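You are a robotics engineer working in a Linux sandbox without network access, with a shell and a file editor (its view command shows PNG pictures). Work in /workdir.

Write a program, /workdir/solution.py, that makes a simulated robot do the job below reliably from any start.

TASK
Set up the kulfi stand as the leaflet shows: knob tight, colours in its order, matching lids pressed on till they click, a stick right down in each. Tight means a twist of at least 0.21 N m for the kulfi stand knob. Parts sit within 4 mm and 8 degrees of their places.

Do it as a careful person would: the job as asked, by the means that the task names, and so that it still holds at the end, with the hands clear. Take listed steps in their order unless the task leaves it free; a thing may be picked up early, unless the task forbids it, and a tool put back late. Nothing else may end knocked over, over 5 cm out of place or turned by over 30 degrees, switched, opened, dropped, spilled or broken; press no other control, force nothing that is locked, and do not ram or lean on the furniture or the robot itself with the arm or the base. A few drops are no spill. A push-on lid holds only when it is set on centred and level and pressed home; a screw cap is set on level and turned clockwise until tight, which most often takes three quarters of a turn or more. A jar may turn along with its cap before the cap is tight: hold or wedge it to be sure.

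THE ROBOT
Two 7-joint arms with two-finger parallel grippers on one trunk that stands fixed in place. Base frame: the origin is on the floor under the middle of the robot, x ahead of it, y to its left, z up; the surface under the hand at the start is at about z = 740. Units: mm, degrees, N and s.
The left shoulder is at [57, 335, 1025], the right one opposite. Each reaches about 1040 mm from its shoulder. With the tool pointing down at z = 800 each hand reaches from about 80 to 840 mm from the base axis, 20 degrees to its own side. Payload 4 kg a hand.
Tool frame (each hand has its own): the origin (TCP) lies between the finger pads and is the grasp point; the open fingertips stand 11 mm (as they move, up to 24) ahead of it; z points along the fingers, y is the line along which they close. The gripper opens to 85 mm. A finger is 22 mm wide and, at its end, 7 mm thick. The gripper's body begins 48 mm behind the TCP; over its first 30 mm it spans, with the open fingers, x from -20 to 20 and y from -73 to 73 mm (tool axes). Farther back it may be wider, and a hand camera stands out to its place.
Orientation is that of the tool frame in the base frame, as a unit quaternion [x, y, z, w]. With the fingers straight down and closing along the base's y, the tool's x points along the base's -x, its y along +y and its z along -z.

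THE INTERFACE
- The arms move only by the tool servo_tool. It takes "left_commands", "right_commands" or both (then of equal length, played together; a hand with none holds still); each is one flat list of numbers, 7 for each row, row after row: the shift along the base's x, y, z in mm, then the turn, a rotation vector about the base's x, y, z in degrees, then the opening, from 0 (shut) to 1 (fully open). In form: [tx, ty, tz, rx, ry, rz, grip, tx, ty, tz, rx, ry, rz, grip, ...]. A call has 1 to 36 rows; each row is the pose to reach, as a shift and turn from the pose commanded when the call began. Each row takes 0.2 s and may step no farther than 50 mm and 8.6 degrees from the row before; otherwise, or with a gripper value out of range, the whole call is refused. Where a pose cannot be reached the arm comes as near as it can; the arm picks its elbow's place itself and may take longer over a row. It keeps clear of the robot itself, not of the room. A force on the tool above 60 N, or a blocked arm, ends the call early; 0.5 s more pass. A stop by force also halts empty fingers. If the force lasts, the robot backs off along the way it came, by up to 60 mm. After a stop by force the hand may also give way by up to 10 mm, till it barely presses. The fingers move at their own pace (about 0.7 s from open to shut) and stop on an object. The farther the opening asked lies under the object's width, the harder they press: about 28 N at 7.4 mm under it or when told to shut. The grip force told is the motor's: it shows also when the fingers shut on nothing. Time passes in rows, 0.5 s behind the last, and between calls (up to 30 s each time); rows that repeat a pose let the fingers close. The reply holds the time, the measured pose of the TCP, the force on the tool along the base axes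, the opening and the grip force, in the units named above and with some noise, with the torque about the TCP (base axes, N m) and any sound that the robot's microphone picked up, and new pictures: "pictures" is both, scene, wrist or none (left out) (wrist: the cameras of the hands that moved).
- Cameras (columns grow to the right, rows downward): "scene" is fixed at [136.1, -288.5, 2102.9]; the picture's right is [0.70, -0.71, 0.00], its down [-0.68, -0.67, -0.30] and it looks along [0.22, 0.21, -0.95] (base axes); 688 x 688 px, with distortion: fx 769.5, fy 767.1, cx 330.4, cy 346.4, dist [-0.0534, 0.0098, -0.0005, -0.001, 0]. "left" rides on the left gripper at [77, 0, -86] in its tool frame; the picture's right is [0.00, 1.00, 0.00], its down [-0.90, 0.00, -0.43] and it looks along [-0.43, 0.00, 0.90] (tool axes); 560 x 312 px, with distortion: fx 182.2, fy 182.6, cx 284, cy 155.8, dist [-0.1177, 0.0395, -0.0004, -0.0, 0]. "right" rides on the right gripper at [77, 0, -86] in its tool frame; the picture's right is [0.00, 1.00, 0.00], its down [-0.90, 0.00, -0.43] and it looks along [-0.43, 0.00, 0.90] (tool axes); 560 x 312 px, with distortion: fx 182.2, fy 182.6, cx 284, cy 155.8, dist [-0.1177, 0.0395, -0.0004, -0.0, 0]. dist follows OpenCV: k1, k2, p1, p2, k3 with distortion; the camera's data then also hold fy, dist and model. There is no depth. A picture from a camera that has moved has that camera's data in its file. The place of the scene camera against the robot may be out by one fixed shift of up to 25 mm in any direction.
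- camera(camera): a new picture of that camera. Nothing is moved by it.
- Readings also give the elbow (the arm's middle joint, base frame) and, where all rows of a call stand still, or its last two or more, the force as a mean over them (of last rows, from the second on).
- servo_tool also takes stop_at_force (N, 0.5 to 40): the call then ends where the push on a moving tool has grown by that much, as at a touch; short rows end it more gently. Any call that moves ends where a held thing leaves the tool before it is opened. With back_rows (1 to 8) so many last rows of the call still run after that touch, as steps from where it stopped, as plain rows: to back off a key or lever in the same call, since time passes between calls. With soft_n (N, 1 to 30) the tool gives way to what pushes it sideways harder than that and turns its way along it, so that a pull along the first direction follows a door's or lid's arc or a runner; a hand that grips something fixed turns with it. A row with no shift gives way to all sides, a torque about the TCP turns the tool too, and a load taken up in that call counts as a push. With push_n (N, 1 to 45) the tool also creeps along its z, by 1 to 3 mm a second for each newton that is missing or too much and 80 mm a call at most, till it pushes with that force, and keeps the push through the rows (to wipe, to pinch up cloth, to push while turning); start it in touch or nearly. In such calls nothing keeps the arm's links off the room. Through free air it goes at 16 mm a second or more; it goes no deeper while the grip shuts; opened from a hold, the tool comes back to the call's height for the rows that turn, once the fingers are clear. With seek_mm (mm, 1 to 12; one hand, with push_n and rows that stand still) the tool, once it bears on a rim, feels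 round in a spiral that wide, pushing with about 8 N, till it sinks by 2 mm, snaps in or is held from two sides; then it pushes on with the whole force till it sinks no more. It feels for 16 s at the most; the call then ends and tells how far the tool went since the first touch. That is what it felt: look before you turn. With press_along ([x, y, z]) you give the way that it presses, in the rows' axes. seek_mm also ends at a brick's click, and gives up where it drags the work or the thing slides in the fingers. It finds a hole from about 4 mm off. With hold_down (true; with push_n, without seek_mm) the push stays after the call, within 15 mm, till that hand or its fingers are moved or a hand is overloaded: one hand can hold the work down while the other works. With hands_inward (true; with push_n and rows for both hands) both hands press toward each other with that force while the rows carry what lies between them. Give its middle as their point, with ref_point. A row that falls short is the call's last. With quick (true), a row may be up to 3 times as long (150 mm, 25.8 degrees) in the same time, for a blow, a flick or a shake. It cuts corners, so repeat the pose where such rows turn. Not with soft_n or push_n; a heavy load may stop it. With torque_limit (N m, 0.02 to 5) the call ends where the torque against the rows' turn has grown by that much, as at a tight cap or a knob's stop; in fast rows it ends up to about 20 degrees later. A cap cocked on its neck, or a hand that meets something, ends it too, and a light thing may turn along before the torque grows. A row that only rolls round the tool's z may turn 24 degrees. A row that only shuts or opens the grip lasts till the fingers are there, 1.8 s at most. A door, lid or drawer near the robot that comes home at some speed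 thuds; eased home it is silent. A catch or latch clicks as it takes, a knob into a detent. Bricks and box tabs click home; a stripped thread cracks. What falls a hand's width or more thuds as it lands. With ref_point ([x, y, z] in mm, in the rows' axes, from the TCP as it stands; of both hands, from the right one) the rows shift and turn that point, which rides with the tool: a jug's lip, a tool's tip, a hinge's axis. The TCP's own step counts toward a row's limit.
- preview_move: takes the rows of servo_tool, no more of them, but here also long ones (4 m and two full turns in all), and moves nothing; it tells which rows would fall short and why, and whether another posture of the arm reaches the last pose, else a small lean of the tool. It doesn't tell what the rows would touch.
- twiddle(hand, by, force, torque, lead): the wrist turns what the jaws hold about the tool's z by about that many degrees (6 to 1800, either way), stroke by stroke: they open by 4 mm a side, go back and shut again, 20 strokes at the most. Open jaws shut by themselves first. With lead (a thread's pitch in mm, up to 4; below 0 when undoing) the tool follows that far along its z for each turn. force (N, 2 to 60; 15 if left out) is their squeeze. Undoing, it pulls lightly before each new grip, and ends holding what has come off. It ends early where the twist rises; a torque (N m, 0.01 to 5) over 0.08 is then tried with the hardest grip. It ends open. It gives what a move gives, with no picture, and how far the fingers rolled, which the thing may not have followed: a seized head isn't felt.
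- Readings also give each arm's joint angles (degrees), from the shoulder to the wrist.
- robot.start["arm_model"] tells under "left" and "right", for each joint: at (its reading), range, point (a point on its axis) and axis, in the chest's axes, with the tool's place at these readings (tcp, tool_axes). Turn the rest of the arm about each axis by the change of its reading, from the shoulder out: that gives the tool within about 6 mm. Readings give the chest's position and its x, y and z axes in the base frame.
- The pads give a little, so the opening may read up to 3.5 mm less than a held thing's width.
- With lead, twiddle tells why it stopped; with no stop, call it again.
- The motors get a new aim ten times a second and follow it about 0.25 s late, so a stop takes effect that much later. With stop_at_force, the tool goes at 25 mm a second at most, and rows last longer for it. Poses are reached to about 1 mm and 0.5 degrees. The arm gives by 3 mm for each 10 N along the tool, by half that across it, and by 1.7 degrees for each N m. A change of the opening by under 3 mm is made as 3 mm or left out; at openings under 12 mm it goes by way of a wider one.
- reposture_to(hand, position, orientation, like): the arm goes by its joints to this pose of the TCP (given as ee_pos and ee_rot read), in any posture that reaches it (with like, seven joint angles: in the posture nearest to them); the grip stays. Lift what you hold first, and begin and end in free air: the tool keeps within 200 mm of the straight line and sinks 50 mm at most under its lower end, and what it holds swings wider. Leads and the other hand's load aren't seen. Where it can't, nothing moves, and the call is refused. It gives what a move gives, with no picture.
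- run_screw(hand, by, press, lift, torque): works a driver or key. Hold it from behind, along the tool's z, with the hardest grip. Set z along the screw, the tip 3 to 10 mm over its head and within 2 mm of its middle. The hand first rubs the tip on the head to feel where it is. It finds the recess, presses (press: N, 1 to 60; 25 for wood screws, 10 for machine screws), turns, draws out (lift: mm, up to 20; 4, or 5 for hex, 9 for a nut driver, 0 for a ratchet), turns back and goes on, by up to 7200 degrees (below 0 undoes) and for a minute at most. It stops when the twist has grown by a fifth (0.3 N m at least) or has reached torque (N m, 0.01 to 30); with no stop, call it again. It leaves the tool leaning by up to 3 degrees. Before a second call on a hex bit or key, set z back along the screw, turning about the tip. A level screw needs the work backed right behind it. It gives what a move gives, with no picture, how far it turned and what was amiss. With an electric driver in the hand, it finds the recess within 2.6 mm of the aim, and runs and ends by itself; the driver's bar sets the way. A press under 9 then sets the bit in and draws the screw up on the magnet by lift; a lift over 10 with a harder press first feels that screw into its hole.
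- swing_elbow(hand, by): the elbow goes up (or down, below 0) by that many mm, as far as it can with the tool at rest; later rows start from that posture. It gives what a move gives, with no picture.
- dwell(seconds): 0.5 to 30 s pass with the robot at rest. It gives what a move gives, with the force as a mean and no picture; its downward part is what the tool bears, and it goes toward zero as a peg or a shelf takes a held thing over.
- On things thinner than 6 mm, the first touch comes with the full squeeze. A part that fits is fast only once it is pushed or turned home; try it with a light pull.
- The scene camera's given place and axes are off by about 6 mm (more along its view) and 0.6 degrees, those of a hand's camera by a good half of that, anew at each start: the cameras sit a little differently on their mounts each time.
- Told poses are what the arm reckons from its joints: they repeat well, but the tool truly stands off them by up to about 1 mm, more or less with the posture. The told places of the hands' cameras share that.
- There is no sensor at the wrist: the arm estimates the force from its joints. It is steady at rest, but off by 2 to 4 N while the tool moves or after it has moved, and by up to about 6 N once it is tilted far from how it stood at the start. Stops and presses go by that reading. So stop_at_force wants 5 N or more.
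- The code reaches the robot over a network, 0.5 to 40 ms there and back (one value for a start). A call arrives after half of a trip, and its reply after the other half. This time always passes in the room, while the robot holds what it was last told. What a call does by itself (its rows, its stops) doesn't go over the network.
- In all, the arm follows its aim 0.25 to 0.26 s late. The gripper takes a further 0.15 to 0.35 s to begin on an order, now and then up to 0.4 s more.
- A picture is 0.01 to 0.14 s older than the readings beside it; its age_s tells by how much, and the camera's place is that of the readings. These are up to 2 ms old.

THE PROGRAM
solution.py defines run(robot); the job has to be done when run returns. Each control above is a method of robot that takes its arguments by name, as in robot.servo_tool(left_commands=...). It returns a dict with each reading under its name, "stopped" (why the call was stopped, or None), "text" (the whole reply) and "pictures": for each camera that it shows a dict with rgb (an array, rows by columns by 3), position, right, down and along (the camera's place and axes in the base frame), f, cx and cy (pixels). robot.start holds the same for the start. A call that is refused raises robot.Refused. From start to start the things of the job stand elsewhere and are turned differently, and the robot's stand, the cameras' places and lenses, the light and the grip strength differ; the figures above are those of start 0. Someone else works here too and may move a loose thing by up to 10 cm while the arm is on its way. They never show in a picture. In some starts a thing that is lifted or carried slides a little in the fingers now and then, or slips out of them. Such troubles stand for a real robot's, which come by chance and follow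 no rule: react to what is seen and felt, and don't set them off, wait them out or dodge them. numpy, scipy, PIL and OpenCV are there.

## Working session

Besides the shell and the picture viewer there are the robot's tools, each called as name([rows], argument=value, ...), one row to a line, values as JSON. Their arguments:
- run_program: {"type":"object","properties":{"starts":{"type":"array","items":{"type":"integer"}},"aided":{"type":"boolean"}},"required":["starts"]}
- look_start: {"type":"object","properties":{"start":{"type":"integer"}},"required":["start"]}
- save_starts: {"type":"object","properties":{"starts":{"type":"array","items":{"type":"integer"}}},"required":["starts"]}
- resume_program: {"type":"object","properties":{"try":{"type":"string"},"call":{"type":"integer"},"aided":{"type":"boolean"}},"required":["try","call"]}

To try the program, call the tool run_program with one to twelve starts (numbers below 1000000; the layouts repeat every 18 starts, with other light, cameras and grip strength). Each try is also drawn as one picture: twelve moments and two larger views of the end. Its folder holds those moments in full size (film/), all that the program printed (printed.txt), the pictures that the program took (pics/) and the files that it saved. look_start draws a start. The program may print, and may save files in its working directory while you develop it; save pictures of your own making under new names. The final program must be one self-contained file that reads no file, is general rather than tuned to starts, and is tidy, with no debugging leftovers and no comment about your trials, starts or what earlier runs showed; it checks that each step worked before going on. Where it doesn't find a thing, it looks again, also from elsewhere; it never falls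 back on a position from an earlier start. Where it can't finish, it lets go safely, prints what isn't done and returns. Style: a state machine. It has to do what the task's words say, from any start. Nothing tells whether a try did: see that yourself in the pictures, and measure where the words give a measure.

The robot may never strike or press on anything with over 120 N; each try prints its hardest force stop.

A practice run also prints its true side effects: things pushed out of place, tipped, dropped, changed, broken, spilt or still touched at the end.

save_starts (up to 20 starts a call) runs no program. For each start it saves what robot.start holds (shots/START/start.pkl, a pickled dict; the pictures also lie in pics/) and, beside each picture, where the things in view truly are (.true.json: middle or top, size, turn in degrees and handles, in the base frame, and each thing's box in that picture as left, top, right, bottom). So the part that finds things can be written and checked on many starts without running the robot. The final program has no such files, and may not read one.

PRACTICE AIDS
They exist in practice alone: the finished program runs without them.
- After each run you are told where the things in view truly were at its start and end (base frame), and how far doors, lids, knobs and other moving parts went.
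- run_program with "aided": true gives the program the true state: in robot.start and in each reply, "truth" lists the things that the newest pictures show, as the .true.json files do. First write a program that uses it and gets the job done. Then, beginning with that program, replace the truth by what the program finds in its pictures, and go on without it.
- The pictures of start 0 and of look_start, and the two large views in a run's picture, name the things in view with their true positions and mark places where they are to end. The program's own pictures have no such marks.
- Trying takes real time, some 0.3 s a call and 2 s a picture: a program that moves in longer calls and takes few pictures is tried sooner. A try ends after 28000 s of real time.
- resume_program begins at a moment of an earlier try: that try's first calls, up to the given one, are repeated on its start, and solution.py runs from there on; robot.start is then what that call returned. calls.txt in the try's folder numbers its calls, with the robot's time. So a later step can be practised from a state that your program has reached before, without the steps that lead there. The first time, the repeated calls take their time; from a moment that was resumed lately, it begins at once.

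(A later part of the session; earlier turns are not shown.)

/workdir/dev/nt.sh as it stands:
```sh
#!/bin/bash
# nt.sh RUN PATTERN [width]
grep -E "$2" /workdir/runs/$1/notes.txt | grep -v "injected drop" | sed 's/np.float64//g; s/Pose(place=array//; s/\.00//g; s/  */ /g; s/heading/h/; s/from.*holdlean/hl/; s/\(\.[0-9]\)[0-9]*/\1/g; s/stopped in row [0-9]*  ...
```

run_program(starts=[47,48], aided=true)

```text
start 47: the program ran to its end; ended at 705 s after 406 calls; force stops 0; side effects: ku lid is still touched; picture: runs/025_start47/film.png
truly, at the start (base frame, mm): kulfi stand middle [570.0, 80.0, 780.0], turned -90.0 degrees; holed kulfi plate middle [679.0, 381.0, 748.0], turned -179.0 degrees; filled kulfi mould middle [411.0, 130.0, 782.0], turned 71.0 degrees; kulfi stick middle [669.0, -95.0, 813.0], turned -83.0 degrees; filled kulfi mould middle [514.0, 328.0, 782.0], turned -106.0 degrees; kulfi stick middle [675.0, -135.0, 813.0], turned -83.0 degrees; filled kulfi mould middle [378.0, 465.0, 782.0], turned 24.0 degrees; kulfi stick middle [678.0, -175.0, 813.0], turned -83.0 degrees; filled kulfi mould middle [443.0, 392.0, 782.0], turned -71.0 degrees; kulfi stick middle [685.0, -215.0, 813.0], turned -83.0 degrees; filled kulfi mould middle [328.0, 289.0, 782.0], turned -56.0 degrees; kulfi stick middle [689.0, -254.0, 813.0], turned -83.0 degrees; filled kulfi mould middle [528.0, 237.0, 782.0], turned -95.0 degrees; kulfi stick middle [692.0, -294.0, 813.0], turned -83.0 degrees; kulfi stand knob middle [413.0, 38.0, 753.0], turned 121.0 degrees; kulfi mould lid middle [396.0, -249.0, 749.0], turned -170.0 degrees
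truly, at the end (base frame, mm): kulfi stand middle [570.0, 80.0, 780.0], turned -90.0 degrees; holed kulfi plate middle [679.0, 381.0, 748.0], turned -179.0 degrees; filled kulfi mould middle [411.0, 130.0, 782.0], turned 71.0 degrees; kulfi stick middle [669.0, -95.0, 813.0], turned -83.0 degrees; filled kulfi mould middle [514.0, 328.0, 782.0], turned -106.0 degrees; kulfi stick middle [676.0, -135.0, 813.0], turned -83.0 degrees; filled kulfi mould middle [378.0, 465.0, 782.0], turned 24.0 degrees; kulfi stick middle [679.0, -175.0, 813.0], turned -83.0 degrees; filled kulfi mould middle [443.0, 392.0, 782.0], turned -71.0 degrees; kulfi stick middle [685.0, -215.0, 813.0], turned -83.0 degrees; filled kulfi mould middle [328.0, 289.0, 782.0], turned -56.0 degrees; kulfi stick middle [690.0, -254.0, 813.0], turned -83.0 degrees; filled kulfi mould middle [528.0, 237.0, 782.0], turned -95.0 degrees; kulfi stick middle [695.0, -291.0, 813.0], turned -75.0 degrees; kulfi stand knob middle [413.0, 38.0, 753.0], turned 121.0 degrees; kulfi mould lid middle [396.0, -249.0, 749.0], turned -170.0 degrees
82 FETCH: injected drop
187 FETCH: injected drop
290 FETCH: injected drop
333 FETCH: injected drop
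418 FETCH: injected drop
566 FETCH: injected drop
609 FETCH: injected drop
, line 968, in follow
    self.send([[*(pose.place - place), *(pose.turn * turn.inv()).as_rotvec(degrees=True), opening]
    ~~~~~~~~~^^^^^^^^^^^^^^^^^^^^^^^^^^^^^^^^^^^^^^^^^^^^^^^^^^^^^^^^^^^^^^^^^^^^^^^^^^^^^^^^^^^^^
               for pose in chunk], **options)
               ^^^^^^^^^^^^^^^^^^^^^^^^^^^^^^
  File "solution.py", line 947, in send
    self.reply = self.robot.servo_tool(**{f'{self.name}_commands': rows.ravel().tolist()}, **options)
                 ~~~~~~~~~~~~~~~~~~~~~^^^^^^^^^^^^^^^^^^^^^^^^^^^^^^^^^^^^^^^^^^^^^^^^^^^^^^^^^^^^^^^
  File "solution.py", line 2011, in call
    if CLOCK[0] > CAP[0]: raise TimeoutError
                          ^^^^^^^^^^^^^^^^^^
TimeoutError

start 48: the program ran to its end; ended at 702 s after 389 calls; force stops 0; side effects: none; picture: runs/025_start48/film.png
truly, at the start (base frame, mm): kulfi stand middle [516.0, -40.0, 780.0], turned -95.0 degrees; holed kulfi plate middle [565.0, 188.0, 748.0], turned 22.0 degrees; filled kulfi mould middle [337.0, 41.0, 782.0], turned -45.0 degrees; kulfi stick middle [559.0, -284.0, 813.0], turned -59.0 degrees; filled kulfi mould middle [373.0, 145.0, 782.0], turned -32.0 degrees; kulfi stick middle [582.0, -318.0, 813.0], turned -59.0 degrees; filled kulfi mould middle [389.0, 248.0, 782.0], turned 122.0 degrees; kulfi stick middle [601.0, -352.0, 813.0], turned -59.0 degrees; filled kulfi mould middle [433.0, 360.0, 782.0], turned 129.0 degrees; kulfi stick middle [623.0, -386.0, 813.0], turned -59.0 degrees; filled kulfi mould middle [313.0, 287.0, 782.0], turned 167.0 degrees; kulfi stick middle [644.0, -420.0, 813.0], turned -59.0 degrees; filled kulfi mould middle [282.0, -48.0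, 782.0], turned 145.0 degrees; kulfi stick middle [663.0, -455.0, 813.0], turned -59.0 degrees; kulfi stand knob middle [355.0, -24.0, 753.0], turned 94.0 degrees; kulfi mould lid middle [345.0, -407.0, 749.0], turned 173.0 degrees
truly, at the end (base frame, mm): kulfi stand middle [516.0, -40.0, 780.0], turned -95.0 degrees; holed kulfi plate middle [565.0, 188.0, 748.0], turned 22.0 degrees; filled kulfi mould middle [337.0, 41.0, 782.0], turned -45.0 degrees; kulfi stick middle [559.0, -284.0, 813.0], turned -59.0 degrees; filled kulfi mould middle [373.0, 145.0, 782.0], turned -32.0 degrees; kulfi stick middle [582.0, -318.0, 813.0], turned -59.0 degrees; filled kulfi mould middle [389.0, 248.0, 782.0], turned 122.0 degrees; kulfi stick middle [601.0, -352.0, 813.0], turned -59.0 degrees; filled kulfi mould middle [433.0, 360.0, 782.0], turned 129.0 degrees; kulfi stick middle [623.0, -386.0, 813.0], turned -59.0 degrees; filled kulfi mould middle [313.0, 287.0, 782.0], turned 167.0 degrees; kulfi stick middle [644.0, -420.0, 813.0], turned -59.0 degrees; filled kulfi mould middle [282.0, -48.0, 782.0], turned 145.0 degrees; kulfi stick middle [663.0, -455.0, 813.0], turned -59.0 degrees; kulfi stand knob middle [355.0, -24.0, 753.0], turned 94.0 degrees; kulfi mould lid middle [345.0, -407.0, 749.0], turned 173.0 degrees
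84 FETCH: injected drop
182 FETCH: injected drop
286 FETCH: injected drop
385 FETCH: injected drop
482 FETCH: injected drop
584 FETCH: injected drop
679 FETCH: injected drop
le "solution.py", line 1485, in plan
    best = self.easiest(options)
  File "solution.py", line 1417, in easiest
    if best.hand.can_reach(*self.route(best.pose, best.hand.opening), best.pose):
       ~~~~~~~~~~~~~~~~~~~^^^^^^^^^^^^^^^^^^^^^^^^^^^^^^^^^^^^^^^^^^^^^^^^^^^^^^
  File "solution.py", line 940, in can_reach
    return 'fall short' not in self.robot.preview_move(**{f'{self.name}_commands': np.ravel(rows[1:]).tolist()})['text']
                               ~~~~~~~~~~~~~~~~~~~~~~~^^^^^^^^^^^^^^^^^^^^^^^^^^^^^^^^^^^^^^^^^^^^^^^^^^^^^^^^^^
  File "solution.py", line 2011, in call
    if CLOCK[0] > CAP[0]: raise TimeoutError
                          ^^^^^^^^^^^^^^^^^^
TimeoutError
```

```bash
cd /workdir/dev; for r in 47 48; do echo == $r; ./nt.sh 025_start$r "INJECT|FOUND|plan .*ASTRAY|aside|PRINT|STOP|elbow" | sed 's/TRUE.*//' ; done
```

```text
== 47
 72.2 #37 INJECT invert
 103.5 #56 FOUND ASTRAY 0.8 [589.8 164.1 762. ] 130.3
 115.7 #61 plan lid yellow ASTRAY to ASIDE cost -2.1 right lean 40 h 80 hl -90.3
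 130.0 #67 aside lid ([ 475.0, -410.4, 774.8]), h=(-60.0), lean=(-45.3)) tilt -45
 140.8 #71 aside left -1.1
 159.3 #84 FOUND READY 0.9 [ 470.8 -405.8 745.5 ] 0
 177.9 #95 INJECT invert
 203.3 #112 FOUND ASTRAY 0.9 [ 576.6 -475.0 752.5 ] 180
 208.8 #115 plan lid yellow ASTRAY to ASIDE cost 7.7 right lean -45 h 60 hl 135
 225.2 #121 aside lid ([ 512.0, -442.8, 767.2]), h=(-100.0), lean=(75.0)) tilt 60
 236.1 #124 elbow 969 [ 368. -101.9 1199. ] [ 37.5 65.2 31.6 87. 37.1 75.9 -137. ]
 239.8 #126 aside left 2.7
 263.6 #140 FOUND READY 0.9 [ 511.4 -431.6 745.5 ] 0
 281.2 #151 INJECT invert
 306.4 #168 FOUND READY 0.8 [ 655.3 -379.9 745.5 ] 0
 323.1 #179 INJECT invert
 388.6 #221 FOUND lid yellow READY match 0.8 middle [ 611.9 -252.4 745.5 ] yaw 0 tilt 0 
 407.2 #233 INJECT invert
 479.3 #279 FOUND lid yellow ASTRAY match 0.7 middle [ 496.9 -233.7 752.5 ] yaw -180 tilt 180 
 487.5 #283 plan lid yellow ASTRAY to ASIDE cost 7.0 right lean -45 h -40 hl 135
 504.7 #289 aside lid ([ 585.4, -382.5, 767.8]), h=(-80.0), lean=(75.0)) tilt 60
 512.7 #291 elbow 1040.9 [ 328.1 -53. 1193.9] [ 46.8 65.8 34.9 88.1 44.3 65.3 -135.7]
 517.2 #294 aside left 13.0
 537.9 #307 FOUND READY 0.9 [ 579.1 -372.9 745.5 ] 0
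 556.6 #318 INJECT invert
 582.1 #335 FOUND READY 0.8 [ 577.0 -398.4 745.5 ] 0
 599.2 #346 INJECT invert
 624.8 #363 FOUND ASTRAY 0.8 [ 647.9 -391.7 752.5] 180
 630.3 #366 plan lid yellow ASTRAY to ASIDE cost 8.1 right lean -45 h -90 hl 135
 646.5 #372 aside lid ([ 585.5 , -382.9, 767.6]), h=(-80.0), lean=(75.0)) tilt 60
 654.5 #374 elbow 1042 [ 328.1 -52.1 1192. ] [ 47.1 66. 35.2 88.2 44.1 65.1 -135.3]
 659.1 #377 aside left 10.0
 679.6 #390 FOUND READY 0.9 [ 580.8 -378.9 745.5 ] 0
 699.4 #404 INJECT invert
== 48
 73.8 #37 INJECT invert
 101.3 #54 FOUND ASTRAY 0.8 [605.1 442.8 752.5 ] 180
 107.0 #57 plan lid yellow ASTRAY to ASIDE cost 3.6 left lean -45 h -70 hl 135
 123.5 #63 aside lid ([620.3, 443.1, 767.3]), h=(100.0), lean=(75.0)) tilt 60
 135.4 #67 aside left 1.8
 155.3 #81 FOUND READY 0.8 [616.8 446.3 745.5 ] 0
 172.5 #92 INJECT invert
 201.1 #109 FOUND ASTRAY 0.9 [596.4 478.8 752.5 ] 180
 206.8 #112 plan lid yellow ASTRAY to ASIDE cost 3.8 left lean -45 h -60 hl 135
 223.0 #118 aside lid ([620.4, 442.6, 767.9]), h=(100.0), lean=(75.0)) tilt 60
 234.9 #122 aside left 0.4
 254.2 #135 FOUND READY 0.8 [618.3 439.0 745.5 ] 0
 276.9 #154 INJECT invert
 304.1 #171 FOUND ASTRAY 0.8 [608.6 418.3 752.5 ] 180
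 309.8 #174 plan lid yellow ASTRAY to ASIDE cost 3.5 left lean -45 h -70 hl 135
 326.4 #180 aside lid ([620.4, 442.3, 767.4]), h=(100.0), lean=(75.0)) tilt 60
 338.5 #184 aside left 1.5
 357.9 #197 FOUND READY 0.8 [619.8 447.8 745.5 ] 0
 375.4 #208 INJECT invert
 402.5 #225 FOUND ASTRAY 0.8 [524.1 430.6 752.5 ] 180
 408.2 #228 plan lid yellow ASTRAY to ASIDE cost 3.4 left lean -45 h -40 hl 135
 424.6 #234 aside lid ([620.4, 442.6, 767.5]), h=(100.0), lean=(75.0)) tilt 60
 436.2 #238 aside left 0.7
 455.4 #251 FOUND READY 0.8 [620.8 451.1 745.5 ] 0
 473.0 #262 INJECT invert
 500.1 #279 FOUND ASTRAY 0.9 [590.6 412.6 752.5 ] 180
 506.5 #282 plan lid yellow ASTRAY to ASIDE cost 3.4 left lean -45 h -60 hl 135
 523.6 #288 aside lid ([620.4, 442.7, 767.8]), h=(100.0), lean=(75.0)) tilt 60
 536.2 #292 aside left 1.4
 556.3 #305 FOUND READY 0.8 [621.9 441.5 745.5 ] 0
 573.8 #316 INJECT invert
 601.9 #333 FOUND ASTRAY 0.8 [626.7 384.6 757.8] 180
 608.8 #336 plan lid yellow ASTRAY to ASIDE cost 3.1 left lean -45 h 90 hl 135
 624.0 #342 aside lid ([620.4, 442.7, 767.8]), h=(100.0), lean=(75.0)) tilt 60
 633.1 #345 aside left 2.0
 652.3 #359 FOUND READY 0.8 [621.5 439.1 745.5 ] 0
 669.4 #370 INJECT invert
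 696.5 #387 FOUND ASTRAY 0.8 [627.3 428.1 752.5 ] 180
```

```bash
cd /workdir/dev; ls; wc -l p1.py p2.py p3.py devtail.py; cat build.py
```

```text
base.py
build.py
c1.py
c2.py
c3.py
c4.py
c5.py
c6.py
cal1.py
cases.pkl
data.py
devtail.py
e1.py
e2.py
e3.py
e4.py
e5.py
e6.py
e7.py
e8.py
ed.py
ev.py
ev2.py
ev3.py
fixL6.npy
fixR6.npy
h1.py
h2.py
h3.py
held.py
hunts.pkl
k1.py
lg.py
m1.py
m2.py
mont.py
nt.sh
old
p1.py
p2.py
p3.py
q1.py
rp.py
sol.py
t1.py
t19.py
t2.py
t20.py
t21.py
t22.py
t23.py
t24.py
t25.py
t30.py
tv.py
u1.py
v19.py
vis0.py
x1.py
x2.py
x3.py
x4.py
x5.py
x6.py
   642 p1.py
   386 p2.py
   916 p3.py
    98 devtail.py
  2042 total
import sys,re,pickle,base64
src=''.join(open('/workdir/dev/'+f).read() for f in ('p1.py','p2.py','p3.py'))
if len(sys.argv)>1 and sys.argv[1]=='final':
    src=''.join(l for l in src.splitlines(True) if not l.rstrip().endswith('# DEV'))
else:
    src+=open('/workdir/dev/devtail.py').read()
    open('/workdir/dev/sol.py','w').write(src)
    if len(sys.argv)>2:
        LOG,SN=pickle.load(open('/workdir/runs/%s/log.pkl'%sys.argv[1],'rb'))
        src+='\nSNAP = %r\nCLOCK[1] = %s\n'%(base64.b64encode(SN[int(sys.argv[2])]).decode(),sys.argv[2])
    if len(sys.argv)>3: src+=open(sys.argv[3]).read()
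open('/workdir/solution.py','w').write(src)
print(len(src.splitlines()),'lines')
```

```bash
cd /workdir/dev; cat p1.py
```

```text
"""Sets up the kulfi stand as its leaflet shows.

A state machine runs through the leaflet's steps: plate, knob, moulds, lids, sticks. Each part is
found afresh just before it is taken, is measured in the fingers, and is checked once it is set.
A part that goes missing is hunted for, and one that lies askew is set upright before it is used.
Lengths are in mm, angles in degrees, forces in N, torques in N m.
"""
import contextlib
import copy
import itertools
import math
from collections import Counter
from dataclasses import dataclass, replace
from enum import Enum, auto

import cv2
import numpy as np
from scipy.spatial.transform import Rotation

# ---------------------------------------------------------------------------------------------
# The parts


@dataclass(frozen=True)
class Kind:
    name: str
    profile: tuple      # circles (height over the foot, radius) that span the shape
    width: float = 0    # between the pads
    pinch: float = 0    # height over the foot at which the pads take it
    bite: float = 0     # how far the fingertips reach past that height
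    lean: float = 0     # how far the hand may lean with it
    entry: float = 0    # height of its foot over the table where it may first touch the stand
    seat: float = 0     # the same once it is set
    slack: float = 0    # how far over that height it may be felt to stop
    push: float = 0     # the force with which it is pressed before the fingers let go
    rests: tuple = ()   # tilts at which it may be let go on the table, each with a cost
    boss: tuple = ()    # a further circle, which stands out from its top
    marks: tuple = ()   # rings (height, radius, side they show to, look, weight) that tell top from bottom

    @property
    def height(self):
        return self.profile[-1][0]

    @property
    def radius(self):
        return max(radius for _, radius in self.profile)

    @property
    def solid(self):
        return self.profile + (self.boss,) * bool(self.boss)

    @property
    def size(self):
        return math.hypot(self.radius, self.height / 2)


STAND = Kind('stand', ((8, 87.6),))
PLATE = Kind('plate', ((4, 87.9),), width=28.3, pinch=12, bite=4.5, lean=15, entry=81, seat=52, slack=3.5,
             rests=((0, 0),))
KNOB = Kind('knob', ((0, 8), (8, 15.7), (26, 15.7)), width=31.4, pinch=18, bite=8, entry=81, seat=75, slack=4.5,
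            rests=((0, 0), (10, 2), (90, 12), (105, 15)), marks=((0, 5, -1, 'brass', 0.6),))
MOULD = Kind('mould', ((0, 13), (73, 21), (85, 21)), width=42, pinch=82, bite=17, lean=25, entry=56, seat=8, slack=5,
             rests=((0, 0), (84, 12)))
LID = Kind('lid', ((0, 24.4), (11, 24.2)), width=48.8, pinch=7, bite=4.5, lean=20, entry=93, seat=83, slack=4.5, push=20,
           rests=((0, 0), (25, 1), (45, 2), (60, 5), (90, 15)), boss=(18, 6),
           marks=((18, 1, 1, 'hole', 0.25), (9, 1, -1, 'hole', 0.25), (15, 3, 0, None, 0.15)))
STICK = Kind('stick', ((0, 2.7), (130, 2.7)), width=5.6, pinch=118, bite=12, lean=40, entry=102, seat=24, slack=20,
             rests=((90, 10), (70, 12), (50, 15)))

TABLE = 740.0
UP = np.array([0.0, 0.0, 1.0])
UPRIGHT = Rotation.identity()
HOLE_CIRCLE, HOLE_RADIUS = 62.0, 18.3
RACK_LENGTH, RACK_WIDTH, RACK_TOP, RACK_PITCH = 240.0, 50.0, TABLE + 40, 40.0

# Hue range, and the weights of red, green and blue that bring out an edge against grey or white.
TINTS = {'pink': ((-45, 6), (1, -1, 0)),
         'green': ((62, 170), (-0.7, 1, -0.3)),
         'yellow': ((29, 58), (0.5, 0.5, -1)),
         'wood': ((6, 29), (1, -0.3, -0.7)),
         'cane': ((25, 44), (1, -0.3, -0.7)),
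         'brass': ((15, 65), (0.5, 0.5, -1))}
COLOURS = ('pink', 'green', 'yellow')
TABLE_GREY = 110


def bearing(angle):
    """Level unit vectors at these angles."""
    angle = np.radians(angle)
    return np.stack([np.cos(angle), np.sin(angle), np.zeros_like(angle)], axis=-1)


def wrap(angle, period=360.0):
    return (angle + period / 2) % period - period / 2


def unit(vectors):
    return vectors / (np.linalg.norm(vectors, axis=-1, keepdims=True) + 1e-9)


def yawed(angle):
    return Rotation.from_rotvec(np.multiply.outer(angle, UP), degrees=True)


def pitched(angle):
    return Rotation.from_rotvec(np.multiply.outer(angle, (0, 1, 0)), degrees=True)


def level_distance(first, second):
    return np.linalg.norm((first - second)[..., :2], axis=-1)


def hull_points(profile, count=60):
    ring = bearing(np.arange(count) * 360 / count)
    return np.vstack([height * UP + radius * ring for height, radius in profile])


def tip_reach(opening):
    """How far the fingertips stand ahead of the TCP."""
    return math.sqrt(57.15 ** 2 - (opening / 2 - 4.925) ** 2) - 32.045


def finger_thickness(behind_tip):
    return np.interp(behind_tip, (0, 30, 55), (7.5, 9, 31))


# ---------------------------------------------------------------------------------------------
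# Seeing


class Camera:
    """A camera's mount on its carrier (a tool, or the base), and the correction found for it."""

    def __init__(self, picture, origin=np.zeros(3), turn=UPRIGHT):
        axes = np.column_stack([picture['right'], picture['down'], picture['along']])
        self.place = turn.inv().apply(np.array(picture['position']) - origin)
        self.axes = turn.inv() * Rotation.from_matrix(axes)
        self.correct(np.zeros(6))

    def correct(self, correction):
        self.correction = correction
        self.true_place = self.place + correction[:3]
        self.true_axes = (Rotation.from_rotvec(correction[3:], degrees=True) * self.axes).as_matrix()


class View:
    """One picture, with the geometry to project the room into it."""

    def __init__(self, picture, camera, origin=np.zeros(3), turn=UPRIGHT, opening=None):
        self.camera, self.origin, self.turn, self.opening = camera, origin, turn.as_matrix(), opening
        self.focal = np.array([picture['f'], picture.get('fy', picture['f'])])
        self.centre = np.array([picture['cx'], picture['cy']])
        self.distortion = picture.get('dist', (0, 0, 0, 0, 0))
        self.rgb = self.balance(np.asarray(picture['rgb'], np.float32))
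        self.size = np.array(self.rgb.shape[1::-1])
        self.hidden = np.zeros(self.rgb.shape[:2], np.float32)     # the height under which each pixel shows nothing
        self.cache = {}

    @staticmethod
    def balance(rgb):
        """Scales the channels so that the commonest dull colour, the table's, is a middle grey."""
        pixels = cv2.blur(rgb, (5, 5))[::4, ::4].reshape(-1, 3)
        top, low = pixels.max(1), pixels.min(1)
        dull = pixels[(top > 50) & (top < 190) & (top - low < 0.3 * top)]
        if len(dull) < 200:
            return rgb
        level = np.median(dull.mean(1))
        cast = np.median(dull / dull.mean(1, keepdims=True), axis=0)
        return (rgb / cast * (TABLE_GREY / level)).astype(np.float32)

    @property
    def eye(self):
        return self.origin + self.turn @ self.camera.true_place

    def project(self, points):
        local = (points - self.eye) @ (self.turn @ self.camera.true_axes)
        depth = np.maximum(local[..., 2], 1.0)
        x, y = np.clip(local[..., 0] / depth, -3, 3), np.clip(local[..., 1] / depth, -3, 3)
        k1, k2, p1, p2, k3 = self.distortion
        r2 = x * x + y * y
        radial = 1 + r2 * (k1 + r2 * (k2 + r2 * k3))
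        bent = np.stack([x * radial + 2 * p1 * x * y + p2 * (r2 + 2 * x * x),
                         y * radial + p1 * (r2 + 2 * y * y) + 2 * p2 * x * y], axis=-1)
        return bent * self.focal + self.centre

    def onto_plane(self, pixels, points, normal=UP):
        """Where the rays of these pixels meet the planes through these points."""
        matrix = np.array([[self.focal[0], 0, self.centre[0]], [0, self.focal[1], self.centre[1]], [0, 0, 1]])
        flat = cv2.undistortPointsIter(np.asarray(pixels, float).reshape(-1, 1, 2), matrix,
                                       np.array(self.distortion, float), None, None, (3, 30, 1e-8))[:, 0]
        rays = np.c_[flat, np.ones(len(flat))] @ (self.turn @ self.camera.true_axes).T
        return self.eye + rays * ((points - self.eye) @ normal / np.minimum(rays @ normal, -1e-3))[:, None]

    def hiding(self, bodies, margin=2, wholly=True):
        """The same view, less what these convex bodies cover, or only that of it which lies under their tops."""
        view, cover = copy.copy(self), np.zeros_like(self.hidden)
        for points in sorted(bodies, key=lambda points: points[:, 2].max()):
            outline = cv2.convexHull(np.round(self.project(points)).astype(np.int32))
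            top = self.eye[2] if wholly else points[:, 2].max() - 2
            cv2.fillConvexPoly(cover, outline, top)
            cv2.polylines(cover, [outline], True, top, 2 * margin)
        view.hidden = np.maximum(self.hidden, cover)
        return view

    def sees(self, points):
        """Whether the points lie in the picture, and neither in a hidden part nor behind the gripper."""
        pixels = self.project(points)
        seen = ((pixels > 2) & (pixels < self.size - 3)).all(-1)
        seen &= sample(self.hidden, pixels, cv2.INTER_NEAREST) < points[..., 2]
        if self.opening is None:
            return seen
        eye = self.camera.true_place
        rays = (points - self.origin) @ self.turn - eye
        for face in (12, -12):
            share = (face - eye[0]) / np.minimum(rays[..., 0], -1e-3)
            across = np.abs(eye[1] + share * rays[..., 1]) - self.opening / 2
            behind = tip_reach(self.opening) - eye[2] - share * rays[..., 2]
            finger = (behind > -2) & (across > -2) & (across < finger_thickness(behind) + 4)
            seen &= ~((share < 1) & (finger | (behind > 55)))
        return seen

    def likeness(self, look):
        """An image that is about 1 or more on things of this look, and about 0 on the table."""
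        if look not in self.cache:
            light = np.log((self.rgb.mean(2) + 10) / (TABLE_GREY + 10)) / 0.3
            if look in TINTS:
                smooth = cv2.GaussianBlur(self.rgb, (0, 0), 0.7)
                hue, saturation, value = cv2.split(cv2.cvtColor(smooth, cv2.COLOR_RGB2HSV))
                first, last = TINTS[look][0]
                inside = (last - first) / 2 - np.abs(wrap(hue - (first + last) / 2))
                dull = 0.1 if look in ('pink', 'green', 'wood') else 0.2
                image = (np.clip(inside / 6 + 0.5, 0, 1) * np.clip((saturation - dull) / 0.2, 0, 1)
                         * np.clip((value - 15) / 15, 0, 1))
                if look in ('cane', 'brass'):
                    image *= np.clip(light + 1.7, 0, 1)
            elif look == 'hole':
                image = np.abs(light - cv2.medianBlur(cv2.medianBlur(light, 5), 5)) / 1.5
            elif look == 'black':
                image = np.log((TABLE_GREY + 10) / (self.rgb.max(2) + 10)) / 0.3
            else:
                image = light if look == 'light' else -light
            self.cache[look] = image.astype(np.float32)
        return self.cache[look]

    def patches(self, look, width):
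        """The likeness, within 0 and 1, of patches that are not much wider than so many mm."""
        if (look, width) not in self.cache:
            image = self.likeness('black' if look == 'dark' else look)
            side = int((1.5 * width + 8) * self.focal[0] / max(self.eye[2] - TABLE - 80, 80)) | 1
            rise = cv2.morphologyEx(image, cv2.MORPH_TOPHAT, np.ones((side, side)))
            if look == 'dark':      # against white, it loses a rim to the glare, but its gloss shows
                image, rise = (np.where(rise - image > 1.5, cv2.dilate(part, None), part) for part in ((image + rise) / 2, rise))
            image = np.minimum(image, rise)
            self.cache[look, width] = np.clip(image - {'light': 1, 'dark': 0.4}.get(look, 0), 0, 1)
        return self.cache[look, width]

    def edge_image(self, look):
        weights = TINTS[look][1] if look in TINTS else np.full(3, 1 / 3 if look == 'light' else -1 / 3)
        return self.rgb @ np.array(weights, np.float32)


def sample(image, pixels, method=cv2.INTER_LINEAR):
    flat = pixels.reshape(-1, 2).astype(np.float32)
    padded = np.vstack([flat, np.zeros((-len(flat) % 1024 or 1024, 2), np.float32)]).reshape(-1, 1024, 2)
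    values = cv2.remap(image, padded, None, method, borderMode=cv2.BORDER_REPLICATE)
    return values.ravel()[:len(flat)].reshape(pixels.shape[:-1])


def outline_match(view, profile, look, feet):
    """For each place, the shares of an upright thing's outline that are borne out and that are in view."""
    heights, radii = np.array(profile, float).T
    ring = bearing(np.arange(24) * 15.0)
    drop = np.maximum(view.eye[2] - feet[:, None, None, 2] - heights, 1.0)
    outermost = ((((feet - view.eye) @ ring.T)[..., None] + radii) / drop).argmax(-1)
    centres = feet[:, None] + heights[outermost][..., None] * UP
    pixel = np.linalg.norm(feet - view.eye, axis=1)[:, None, None] / view.focal[0]
    band, radius = np.maximum(1.3 * pixel, 2.0), radii[outermost][..., None]
    image = view.likeness(look)
    inner = np.maximum(*(sample(image, view.project(centres + (radius - share * band) * ring)) for share in (0.4, 1)))
    outer = sample(image, view.project(centres + (radius + 1.3 * band) * ring))
    if look == 'dark':
        outer = np.maximum(outer, -outer - 1)
    seen = view.sees(centres + radius * ring)
    return np.array([(np.clip(inner - outer, -1, 1) * seen).mean(1), seen.mean(1)])


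def grid(centre, half_x, half_y, step):
    xs, ys = np.meshgrid(np.arange(-half_x, half_x + 1e-6, step), np.arange(-half_y, half_y + 1e-6, step))
    return centre + np.stack([xs.ravel(), ys.ravel(), np.zeros(xs.size)], axis=1)


def search(views, profile, look, feet, count=1):
    """The places that the views agree on, as (match, foot), the best first."""
    def match(places):
        borne_out, in_view = sum(outline_match(view, profile, look, places) for view in views)
        return borne_out / np.maximum(in_view, 0.5 + 0.25 * len(views))

    height, radius = profile[-1]
    if look in TINTS:
        probes = feet[:, None] + height * UP + 0.7 * radius * bearing(np.arange(4) * 90.0)
        votes = sum(sample(view.likeness(look), view.project(probes)).mean(1) > 0.3 for view in views)
        feet = feet[votes >= (len(views) + 2) // 3]
    found = []
    matches = match(feet) if len(feet) else np.zeros(0)
    while len(feet) and len(found) < count + 2:
        nearby = grid(feet[matches.argmax()], 4, 4, 1)
        fine = match(nearby)
        found.append((fine.max(), nearby[fine.argmax()]))
        apart = np.linalg.norm(feet - found[-1][1], axis=1) > 1.6 * radius
        feet, matches = feet[apart], matches[apart]
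    return sorted(found, key=lambda entry: -entry[0])[:count]


def hull_match(view, image, bodies, inside, outside):
    """For convex bodies, the shares of the outline that the image bears out and that are in view.

    The image is probed so many pixels inside and outside of the outline.
< truncated lines 318-373 >
...ay([view.sees(points) for view in views])
    alike = [sample(cv2.dilate(image, None), view.project(points)) > 0.5 for view, image in zip(views, images)]
    votes = (seen & alike).sum(0)
    agreed = votes > 0.65 * seen.sum(0)
    return points[agreed], votes[agreed]


def settle(views, kind, look, seeds, posts, rng):
    """The pose among the seeds that suits the views best: (match, middle, axis).

    Guesses are bred in separate broods, one for each rough direction of the axis.
    """
    directions = np.vstack([UP, -UP, bearing(np.arange(8) * 45.0)])
    first, second = rng.choice(seeds, (2, 4000))
    axes = unit(second - first + rng.normal(0, 0.4 * kind.radius, first.shape))
    broods = np.argsort(-directions @ axes.T, axis=1)[:, :300:3]
    middles, axes = (first + second)[broods] / 2, axes[broods]
    heights, radii = np.array(kind.solid, float).T
    posts = posts[level_distance(posts[:, :3], seeds[0]) < posts[:, 2] + 4 * kind.size + 30]
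    for generation, spread in enumerate(np.geomspace(12, 1, 16)):
        if kind is KNOB:    # too round to show its tilt, but it always stands or lies
            axes = unit(np.where(np.abs(axes[..., 2:]) > 0.7, axes * UP, axes * (1, 1, 0)))
        middles = np.clip(middles, seeds.min(0) - kind.size / 2, seeds.max(0) + kind.size / 2)
        lowest = (axes[..., 2:] * (heights - kind.height / 2) - np.hypot(axes[..., :1], axes[..., 1:2]) * radii).min(-1)
        middles[..., 2] = np.clip(middles[..., 2], TABLE - lowest, support(middles, posts, kind.size / 2) + 3 - lowest)
        matches = pose_match(views, kind, look, middles.reshape(-1, 3), axes.reshape(-1, 3), kind.marks).reshape(-1, 100)
        fittest = np.argsort(-matches.max(1))[:max(len(directions) - generation, 3), None]
        parents = fittest, np.tile(np.argsort(-matches, axis=1)[fittest[:, 0], :10], 10)
        middles, axes = middles[parents], axes[parents]
        sizes = spread * rng.random((len(axes), 100, 1)) ** 2 * (np.arange(100) >= 10)[:, None]
        middles += sizes * (rng.normal(size=axes.shape) + rng.normal(size=sizes.shape) * axes * kind.height / 50)
        axes = unit(axes + sizes * rng.normal(size=axes.shape) / kind.size)
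    return pose_match(views, kind, look, middles[0, :1], axes[0, :1])[0], middles[0, 0], axes[0, 0]


def find_strays(views, kind, look, centre, reach, posts, count):
    """Things that lie anyhow near a centre, on the table or on posts, as (match, middle, axis), the best first."""
    rng = np.random.default_rng(0)
    seeds, votes = seed_points(views, kind, look, centre, reach, rng)
    borne = seeds[:, 2] < support(seeds, posts, kind.size) + 2 * kind.size
    seeds, votes = seeds[borne], votes[borne]
    found = []
    while len(seeds) > 5 and len(found) < count:
        some = rng.permutation(np.unique(np.round(seeds / 6), axis=0, return_index=True)[1])[:1500]
        crowd = np.exp(-((seeds[some, None] - seeds[some]) ** 2).sum(-1) / kind.size ** 2) @ votes[some] ** 3.0
        near = np.linalg.norm(seeds - seeds[some[crowd.argmax()]], axis=1) < kind.size + 15
        found.append(settle(views, kind, look, seeds[near], posts, rng))
        seeds, votes = seeds[~near], votes[~near]
    return sorted(found, key=lambda entry: -entry[0])


def find_new(scene, first, kind, look):
    """Where a fixed camera shows something of this look that its first picture did not, as (match, place)."""
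    now, then = (view.patches(look, 2 * kind.radius) for view in (scene, first))
    new = ((now > 0.5) & (cv2.dilate(then, None) < 0.3) & (scene.hidden < TABLE)).astype(np.uint8)
    _, _, stats, middles = cv2.connectedComponentsWithStats(cv2.morphologyEx(new, cv2.MORPH_CLOSE, np.ones((5, 5))))
    return [(min(0.4 + area / 150, 1), scene.onto_plane(middle, (TABLE + 15) * UP)[0])
            for area, middle in zip(stats[1:, cv2.CC_STAT_AREA], middles[1:]) if area > 25]


def is_unchanged(scene, first, place):
    """Whether a fixed camera shows a place as its first picture did."""
    change = cv2.GaussianBlur(np.log((scene.rgb + 10) / (first.rgb + 10)), (0, 0), 1.5)
    return sample(np.abs(change).max(2), scene.project(grid(place, 8, 8, 2))).max() < 0.18


def find_edges(view, points, look, reach):
    """Along the outline of the points' hull: (outline points, edge pixels, outward normals, count in view)."""
    pixels = view.project(points)
    corners = cv2.convexHull(pixels.astype(np.float32), returnPoints=False)[:, 0]
    corners = np.r_[corners, corners[0]]
    sides = np.diff(pixels[corners], axis=0)
    lengths = np.linalg.norm(sides, axis=1) + 1e-9
    run = np.r_[0, np.cumsum(lengths)]
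    stations = np.arange(0.5, run[-1], max(1.5, run[-1] / 150))
    side = np.searchsorted(run, stations) - 1
    share = ((stations - run[side]) / lengths[side])[:, None]
    on = points[corners[side]] * (1 - share) + points[corners[side + 1]] * share
    at = view.project(on)
    normals = sides[side][:, ::-1] * (1, -1) / lengths[side][:, None]
    normals *= np.sign(((at - pixels.mean(0)) * normals).sum(1))[:, None]
    steps = np.arange(-reach - 1, reach + 1.01, 0.25)
    across = sample(view.edge_image(look), at[:, None] + steps[:, None] * normals[:, None], cv2.INTER_CUBIC)
    across = (np.roll(across, 1, axis=0) + across + np.roll(across, -1, axis=0)) / 3
    fall = across[:, :-8] - across[:, 8:]
    best = fall.argmax(1)
    seen = view.sees(on)
    good = seen & (best > 0) & (best < fall.shape[1] - 1) & (fall.max(1) > 5.5)
    rows, best = np.flatnonzero(good), best[good]
    before, peak, after = (fall[rows, best + k] for k in (-1, 0, 1))
    offsets = steps[4:][best] + 0.125 * (before - after) / (before - 2 * peak + after - 1e-6)
    return on[good], at[good] + offsets[:, None] * normals[good], normals[good], seen.sum()


def solve(misfit, values, spreads, tolerance):
    """Robust least squares on a misfit in pixels; each value is held to zero by its spread."""
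    free = np.flatnonzero(spreads)
    stiffness = 1 / spreads[free] ** 2
    for _ in range(6):
        residual = misfit(values)
        slopes = np.column_stack([(misfit(values + 0.01 * np.eye(len(values))[k]) - residual) / 0.01 for k in free])
        weighted = slopes.T / (1 + (residual / tolerance) ** 2)
        values = values.copy()
        values[free] -= np.linalg.solve(weighted @ slopes + np.diag(stiffness),
                                        weighted @ residual + stiffness * values[free])
    return values, misfit(values)


@dataclass
class Fit:
    place: np.ndarray
    turn: Rotation
    support: float      # share of the outline in view that lies on an edge
    growth: float       # pixels by which the outline looks wider than the model


def fit_outline(views, points, look, place, turn=UPRIGHT, shift=(20, 20, 0), tilt=(0, 0, 0), reach=4.0,
                frame=UPRIGHT, camera=None):
    """Lays a convex body on the edges in the views.

    shift and tilt tell how freely it moves along and about the frame's axes. A camera that is
    named has its mount corrected along with it.
    """
    spreads = np.r_[shift, tilt, 0.4, (4, 4, 4, 0.45, 0.45, 0.45) if camera else np.zeros(6)]
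    values = np.r_[np.zeros(7), camera.correction if camera else np.zeros(6)]

    def pose(trial):
        if camera:
            camera.correct(trial[7:])
        return place + frame.apply(trial[:3]), Rotation.from_rotvec(frame.apply(trial[3:6]), degrees=True) * turn

    def misfit(trial):
        at, turned = pose(trial)
        return np.concatenate([((view.project(at + body @ turned.as_matrix().T) - pixels) * normals).sum(1) + trial[6]
                               for view, body, pixels, normals in edges])

    for span in (reach, max(reach / 2, 2.0), 2.0):
        at, turned = pose(values)
        edges, in_view = [], 0
        for view in views:
            on, pixels, normals, count = find_edges(view, at + turned.apply(points), look, span)
            edges.append((view, (on - at) @ turned.as_matrix(), pixels, normals))
            in_view += count
        if sum(len(entry[1]) for entry in edges) < 12:
            return Fit(place, turn, 0.0, 0.0)
        values, residual = solve(misfit, values, spreads, span / 4)
    return Fit(*pose(values), np.sum(np.abs(residual) < 0.8) / in_view, values[6])


def pattern_yaw(views, centre, circles):
    """The turn, within a sixth of a circle, of six like rings (height, radius) round the centre."""
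    yaws = np.arange(0, 60, 0.5)
    ring = bearing(np.arange(24) * 15.0)
    middles = centre * (1, 1, 0) + HOLE_CIRCLE * bearing(yaws[:, None, None] + 60 * np.arange(6)[:, None])
    strength = np.zeros(len(yaws))
    for view, (height, radius) in itertools.product(views, circles):
        band = 0.8 * np.linalg.norm(centre - view.eye) / view.focal[0]
        inner, outer = (sample(view.likeness('light'), view.project(middles + height * UP + (radius + side) * ring))
                        for side in (-band, band))
        seen = view.sees(middles + height * UP + radius * ring)
        strength += (np.tanh(np.abs(inner - outer) * 1.5) * seen).sum((1, 2)) / np.maximum(seen.sum((1, 2)), 24)
    offsets = wrap(yaws - yaws[strength.argmax()], 60)
    weights = np.maximum(strength - 0.3 * strength.max() - 0.7 * np.median(strength), 0) * (np.abs(offsets) < 8) + 1e-9
    return yaws[strength.argmax()] + offsets @ weights / weights.sum()


def colour_turn(views, centre, colours):
    """How far the stand has turned, if clearly, going by the colours of its moulds: {former direction: colour}."""
    turns, strength = np.arange(-180, 180, 1.5), 0
    rim = (MOULD.seat + MOULD.height) * UP + 17 * bearing(np.arange(12) * 30.0)
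    for view, (direction, colour) in itertools.product(views, colours.items()):
        points = centre + HOLE_CIRCLE * bearing(direction + turns)[:, None] + rim
        strength += np.where(view.sees(points), sample(view.likeness(colour), view.project(points)), 0.5).mean(1)
    strength = strength / (len(views) * len(colours)) - np.abs(turns) / 2000
    return turns[strength.argmax()] if strength.max() > strength[len(turns) // 2] + 0.15 else 0.0


def find_discs(views, feet):
    """The stand and the plate, told apart by the plate's holes: {kind: foot}."""
    ring = HOLE_CIRCLE * bearing(np.arange(72) * 5.0) + 5 * UP
    discs = {}
    for match, foot in search(views, STAND.profile, 'light', feet, count=2):
        if match < 0.5:
            continue
        light = np.concatenate([sample(view.likeness('light'), view.project(foot + ring))[view.sees(foot + ring)]
                                - sample(view.likeness('light'), view.project(foot + ring * (1.37, 1.37, 1))).mean()
                                for view in views])
        discs.setdefault(PLATE if np.mean(light < -1) > 0.33 else STAND, foot)
    return discs


def align(view, seen_at, true_at):
    """Corrects a fixed camera so that what it saw at some places falls on their true places."""
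    pixels = view.project(np.array(seen_at))

    def misfit(correction):
        view.camera.correct(correction)
        return (view.project(np.array(true_at)) - pixels).ravel() * 3

    solve(misfit, view.camera.correction, np.array([20, 20, 15, 0.5, 0.5, 0.5]), 100)


RACK_FACE = np.array([(x * RACK_LENGTH / 2, y * RACK_WIDTH / 2, 0) for x in (-1, 1) for y in (-1, 1)])


def find_rack(views, centre):
    """The top face of the stick rack, as a Fit; None if it is not seen."""
    step, half = 3, 690
    places = grid(centre * (1, 1, 0) + RACK_TOP * UP, half, half, step)
    seen = [view.sees(places) for view in views]
    lit = [view.likeness('wood') * np.clip(view.likeness('light') + 1.7, 0, 1) for view in views]
    wood = sum(sample(image, view.project(places)) * mask for view, image, mask in zip(views, lit, seen))
    wood = (wood / np.maximum(sum(seen), 1)).reshape(2 * half // step + 1, -1).astype(np.float32)
    patch = grid(np.zeros(3), 150, 150, step)
    best = (0.0, None, None)
    for yaw in range(0, 180, 4):
        beyond = (np.abs(yawed(-yaw).apply(patch)[:, :2]) - (RACK_LENGTH / 2, RACK_WIDTH / 2)).max(1)
        face, border = beyond < 0, (beyond > 0) & (beyond < 20)
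        kernel = (face / face.sum() - border / border.sum()).reshape(101, 101).astype(np.float32)
        match = cv2.filter2D(wood, -1, kernel, borderType=cv2.BORDER_CONSTANT)
        best = max(best, (float(match.max()), int(match.argmax()), yaw), key=lambda entry: entry[0])
    if best[0] < 0.35:
        return None
    return fit_outline(views, RACK_FACE, 'wood', places[best[1]], yawed(best[2]), tilt=(0, 0, 5), reach=5)


LEAFLET_FACE = np.array([(0.355 * height, y, height) for height in (0, 260) for y in (-210, 210)])


def find_leaflet(views, stand):
    """The corners of the leaflet, which leans back behind the stand."""
    faces = np.vstack([grid(stand + (250, 0, 0), 100, 200, 10)[:, None] + yawed(yaw).apply(LEAFLET_FACE)
                       for yaw in range(-12, 13, 4)])
    return faces[sum(hull_match(view, np.clip(view.likeness('light') - 1, 0, 1), faces, 4, 4)[0] for view in views).argmax()]


def read_leaflet(view):
    """The colours of the leaflet's view from above, clockwise from the far left; None if not legible."""
    spots = []
    for colour in COLOURS:
        _, _, stats, middles = cv2.connectedComponentsWithStats((view.likeness(colour) > 0.6).astype(np.uint8))
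        spots += [(colour, middle, area) for (_, _, width, height, area), middle in zip(stats[1:], middles[1:])
                  if 15 < area < 900 and area > 0.5 * width * height]
    if len(spots) < 6:
        return None
    places = view.onto_plane([middle for _, middle, _ in spots], TABLE * UP)[:, :2]
    areas = np.array([area for _, _, area in spots])
    best = (0.12, None)
    for first, second in itertools.permutations(range(len(spots)), 2):
        side = places[second] - places[first]
        if not 12 < np.linalg.norm(side) < 48:
            continue
        for third in np.flatnonzero(np.linalg.norm(places - places[second], axis=1) < 48):
            next_side = places[third] - places[second]
            size = side[1] * next_side[0] - side[0] * next_side[1]
            if size < 0.5 * np.linalg.norm(side) * np.linalg.norm(next_side) + 1:
                continue
            corners = places[first] + np.cumsum([0 * side, side, next_side, next_side - side, -side, -next_side], axis=0)
            distances = np.linalg.norm(corners[:, None] - places, axis=2)
            ring = distances.argmin(1)
            error = distances.min(1).mean() / math.sqrt(size)
            if error < best[0] and areas[ring].max() < 2.5 * areas[ring].min():
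                best = (error, ring)
    if best[1] is None:
        return None
    ring = best[1]
    offsets = places[ring] - places[ring].mean(0)
    rightmost = np.argmin(offsets[:, 1] / np.linalg.norm(offsets, axis=1))
    order = tuple(spots[k][0] for k in np.roll(ring, 2 - rightmost))
    return order if all(order.count(colour) == 2 for colour in COLOURS) else None
```

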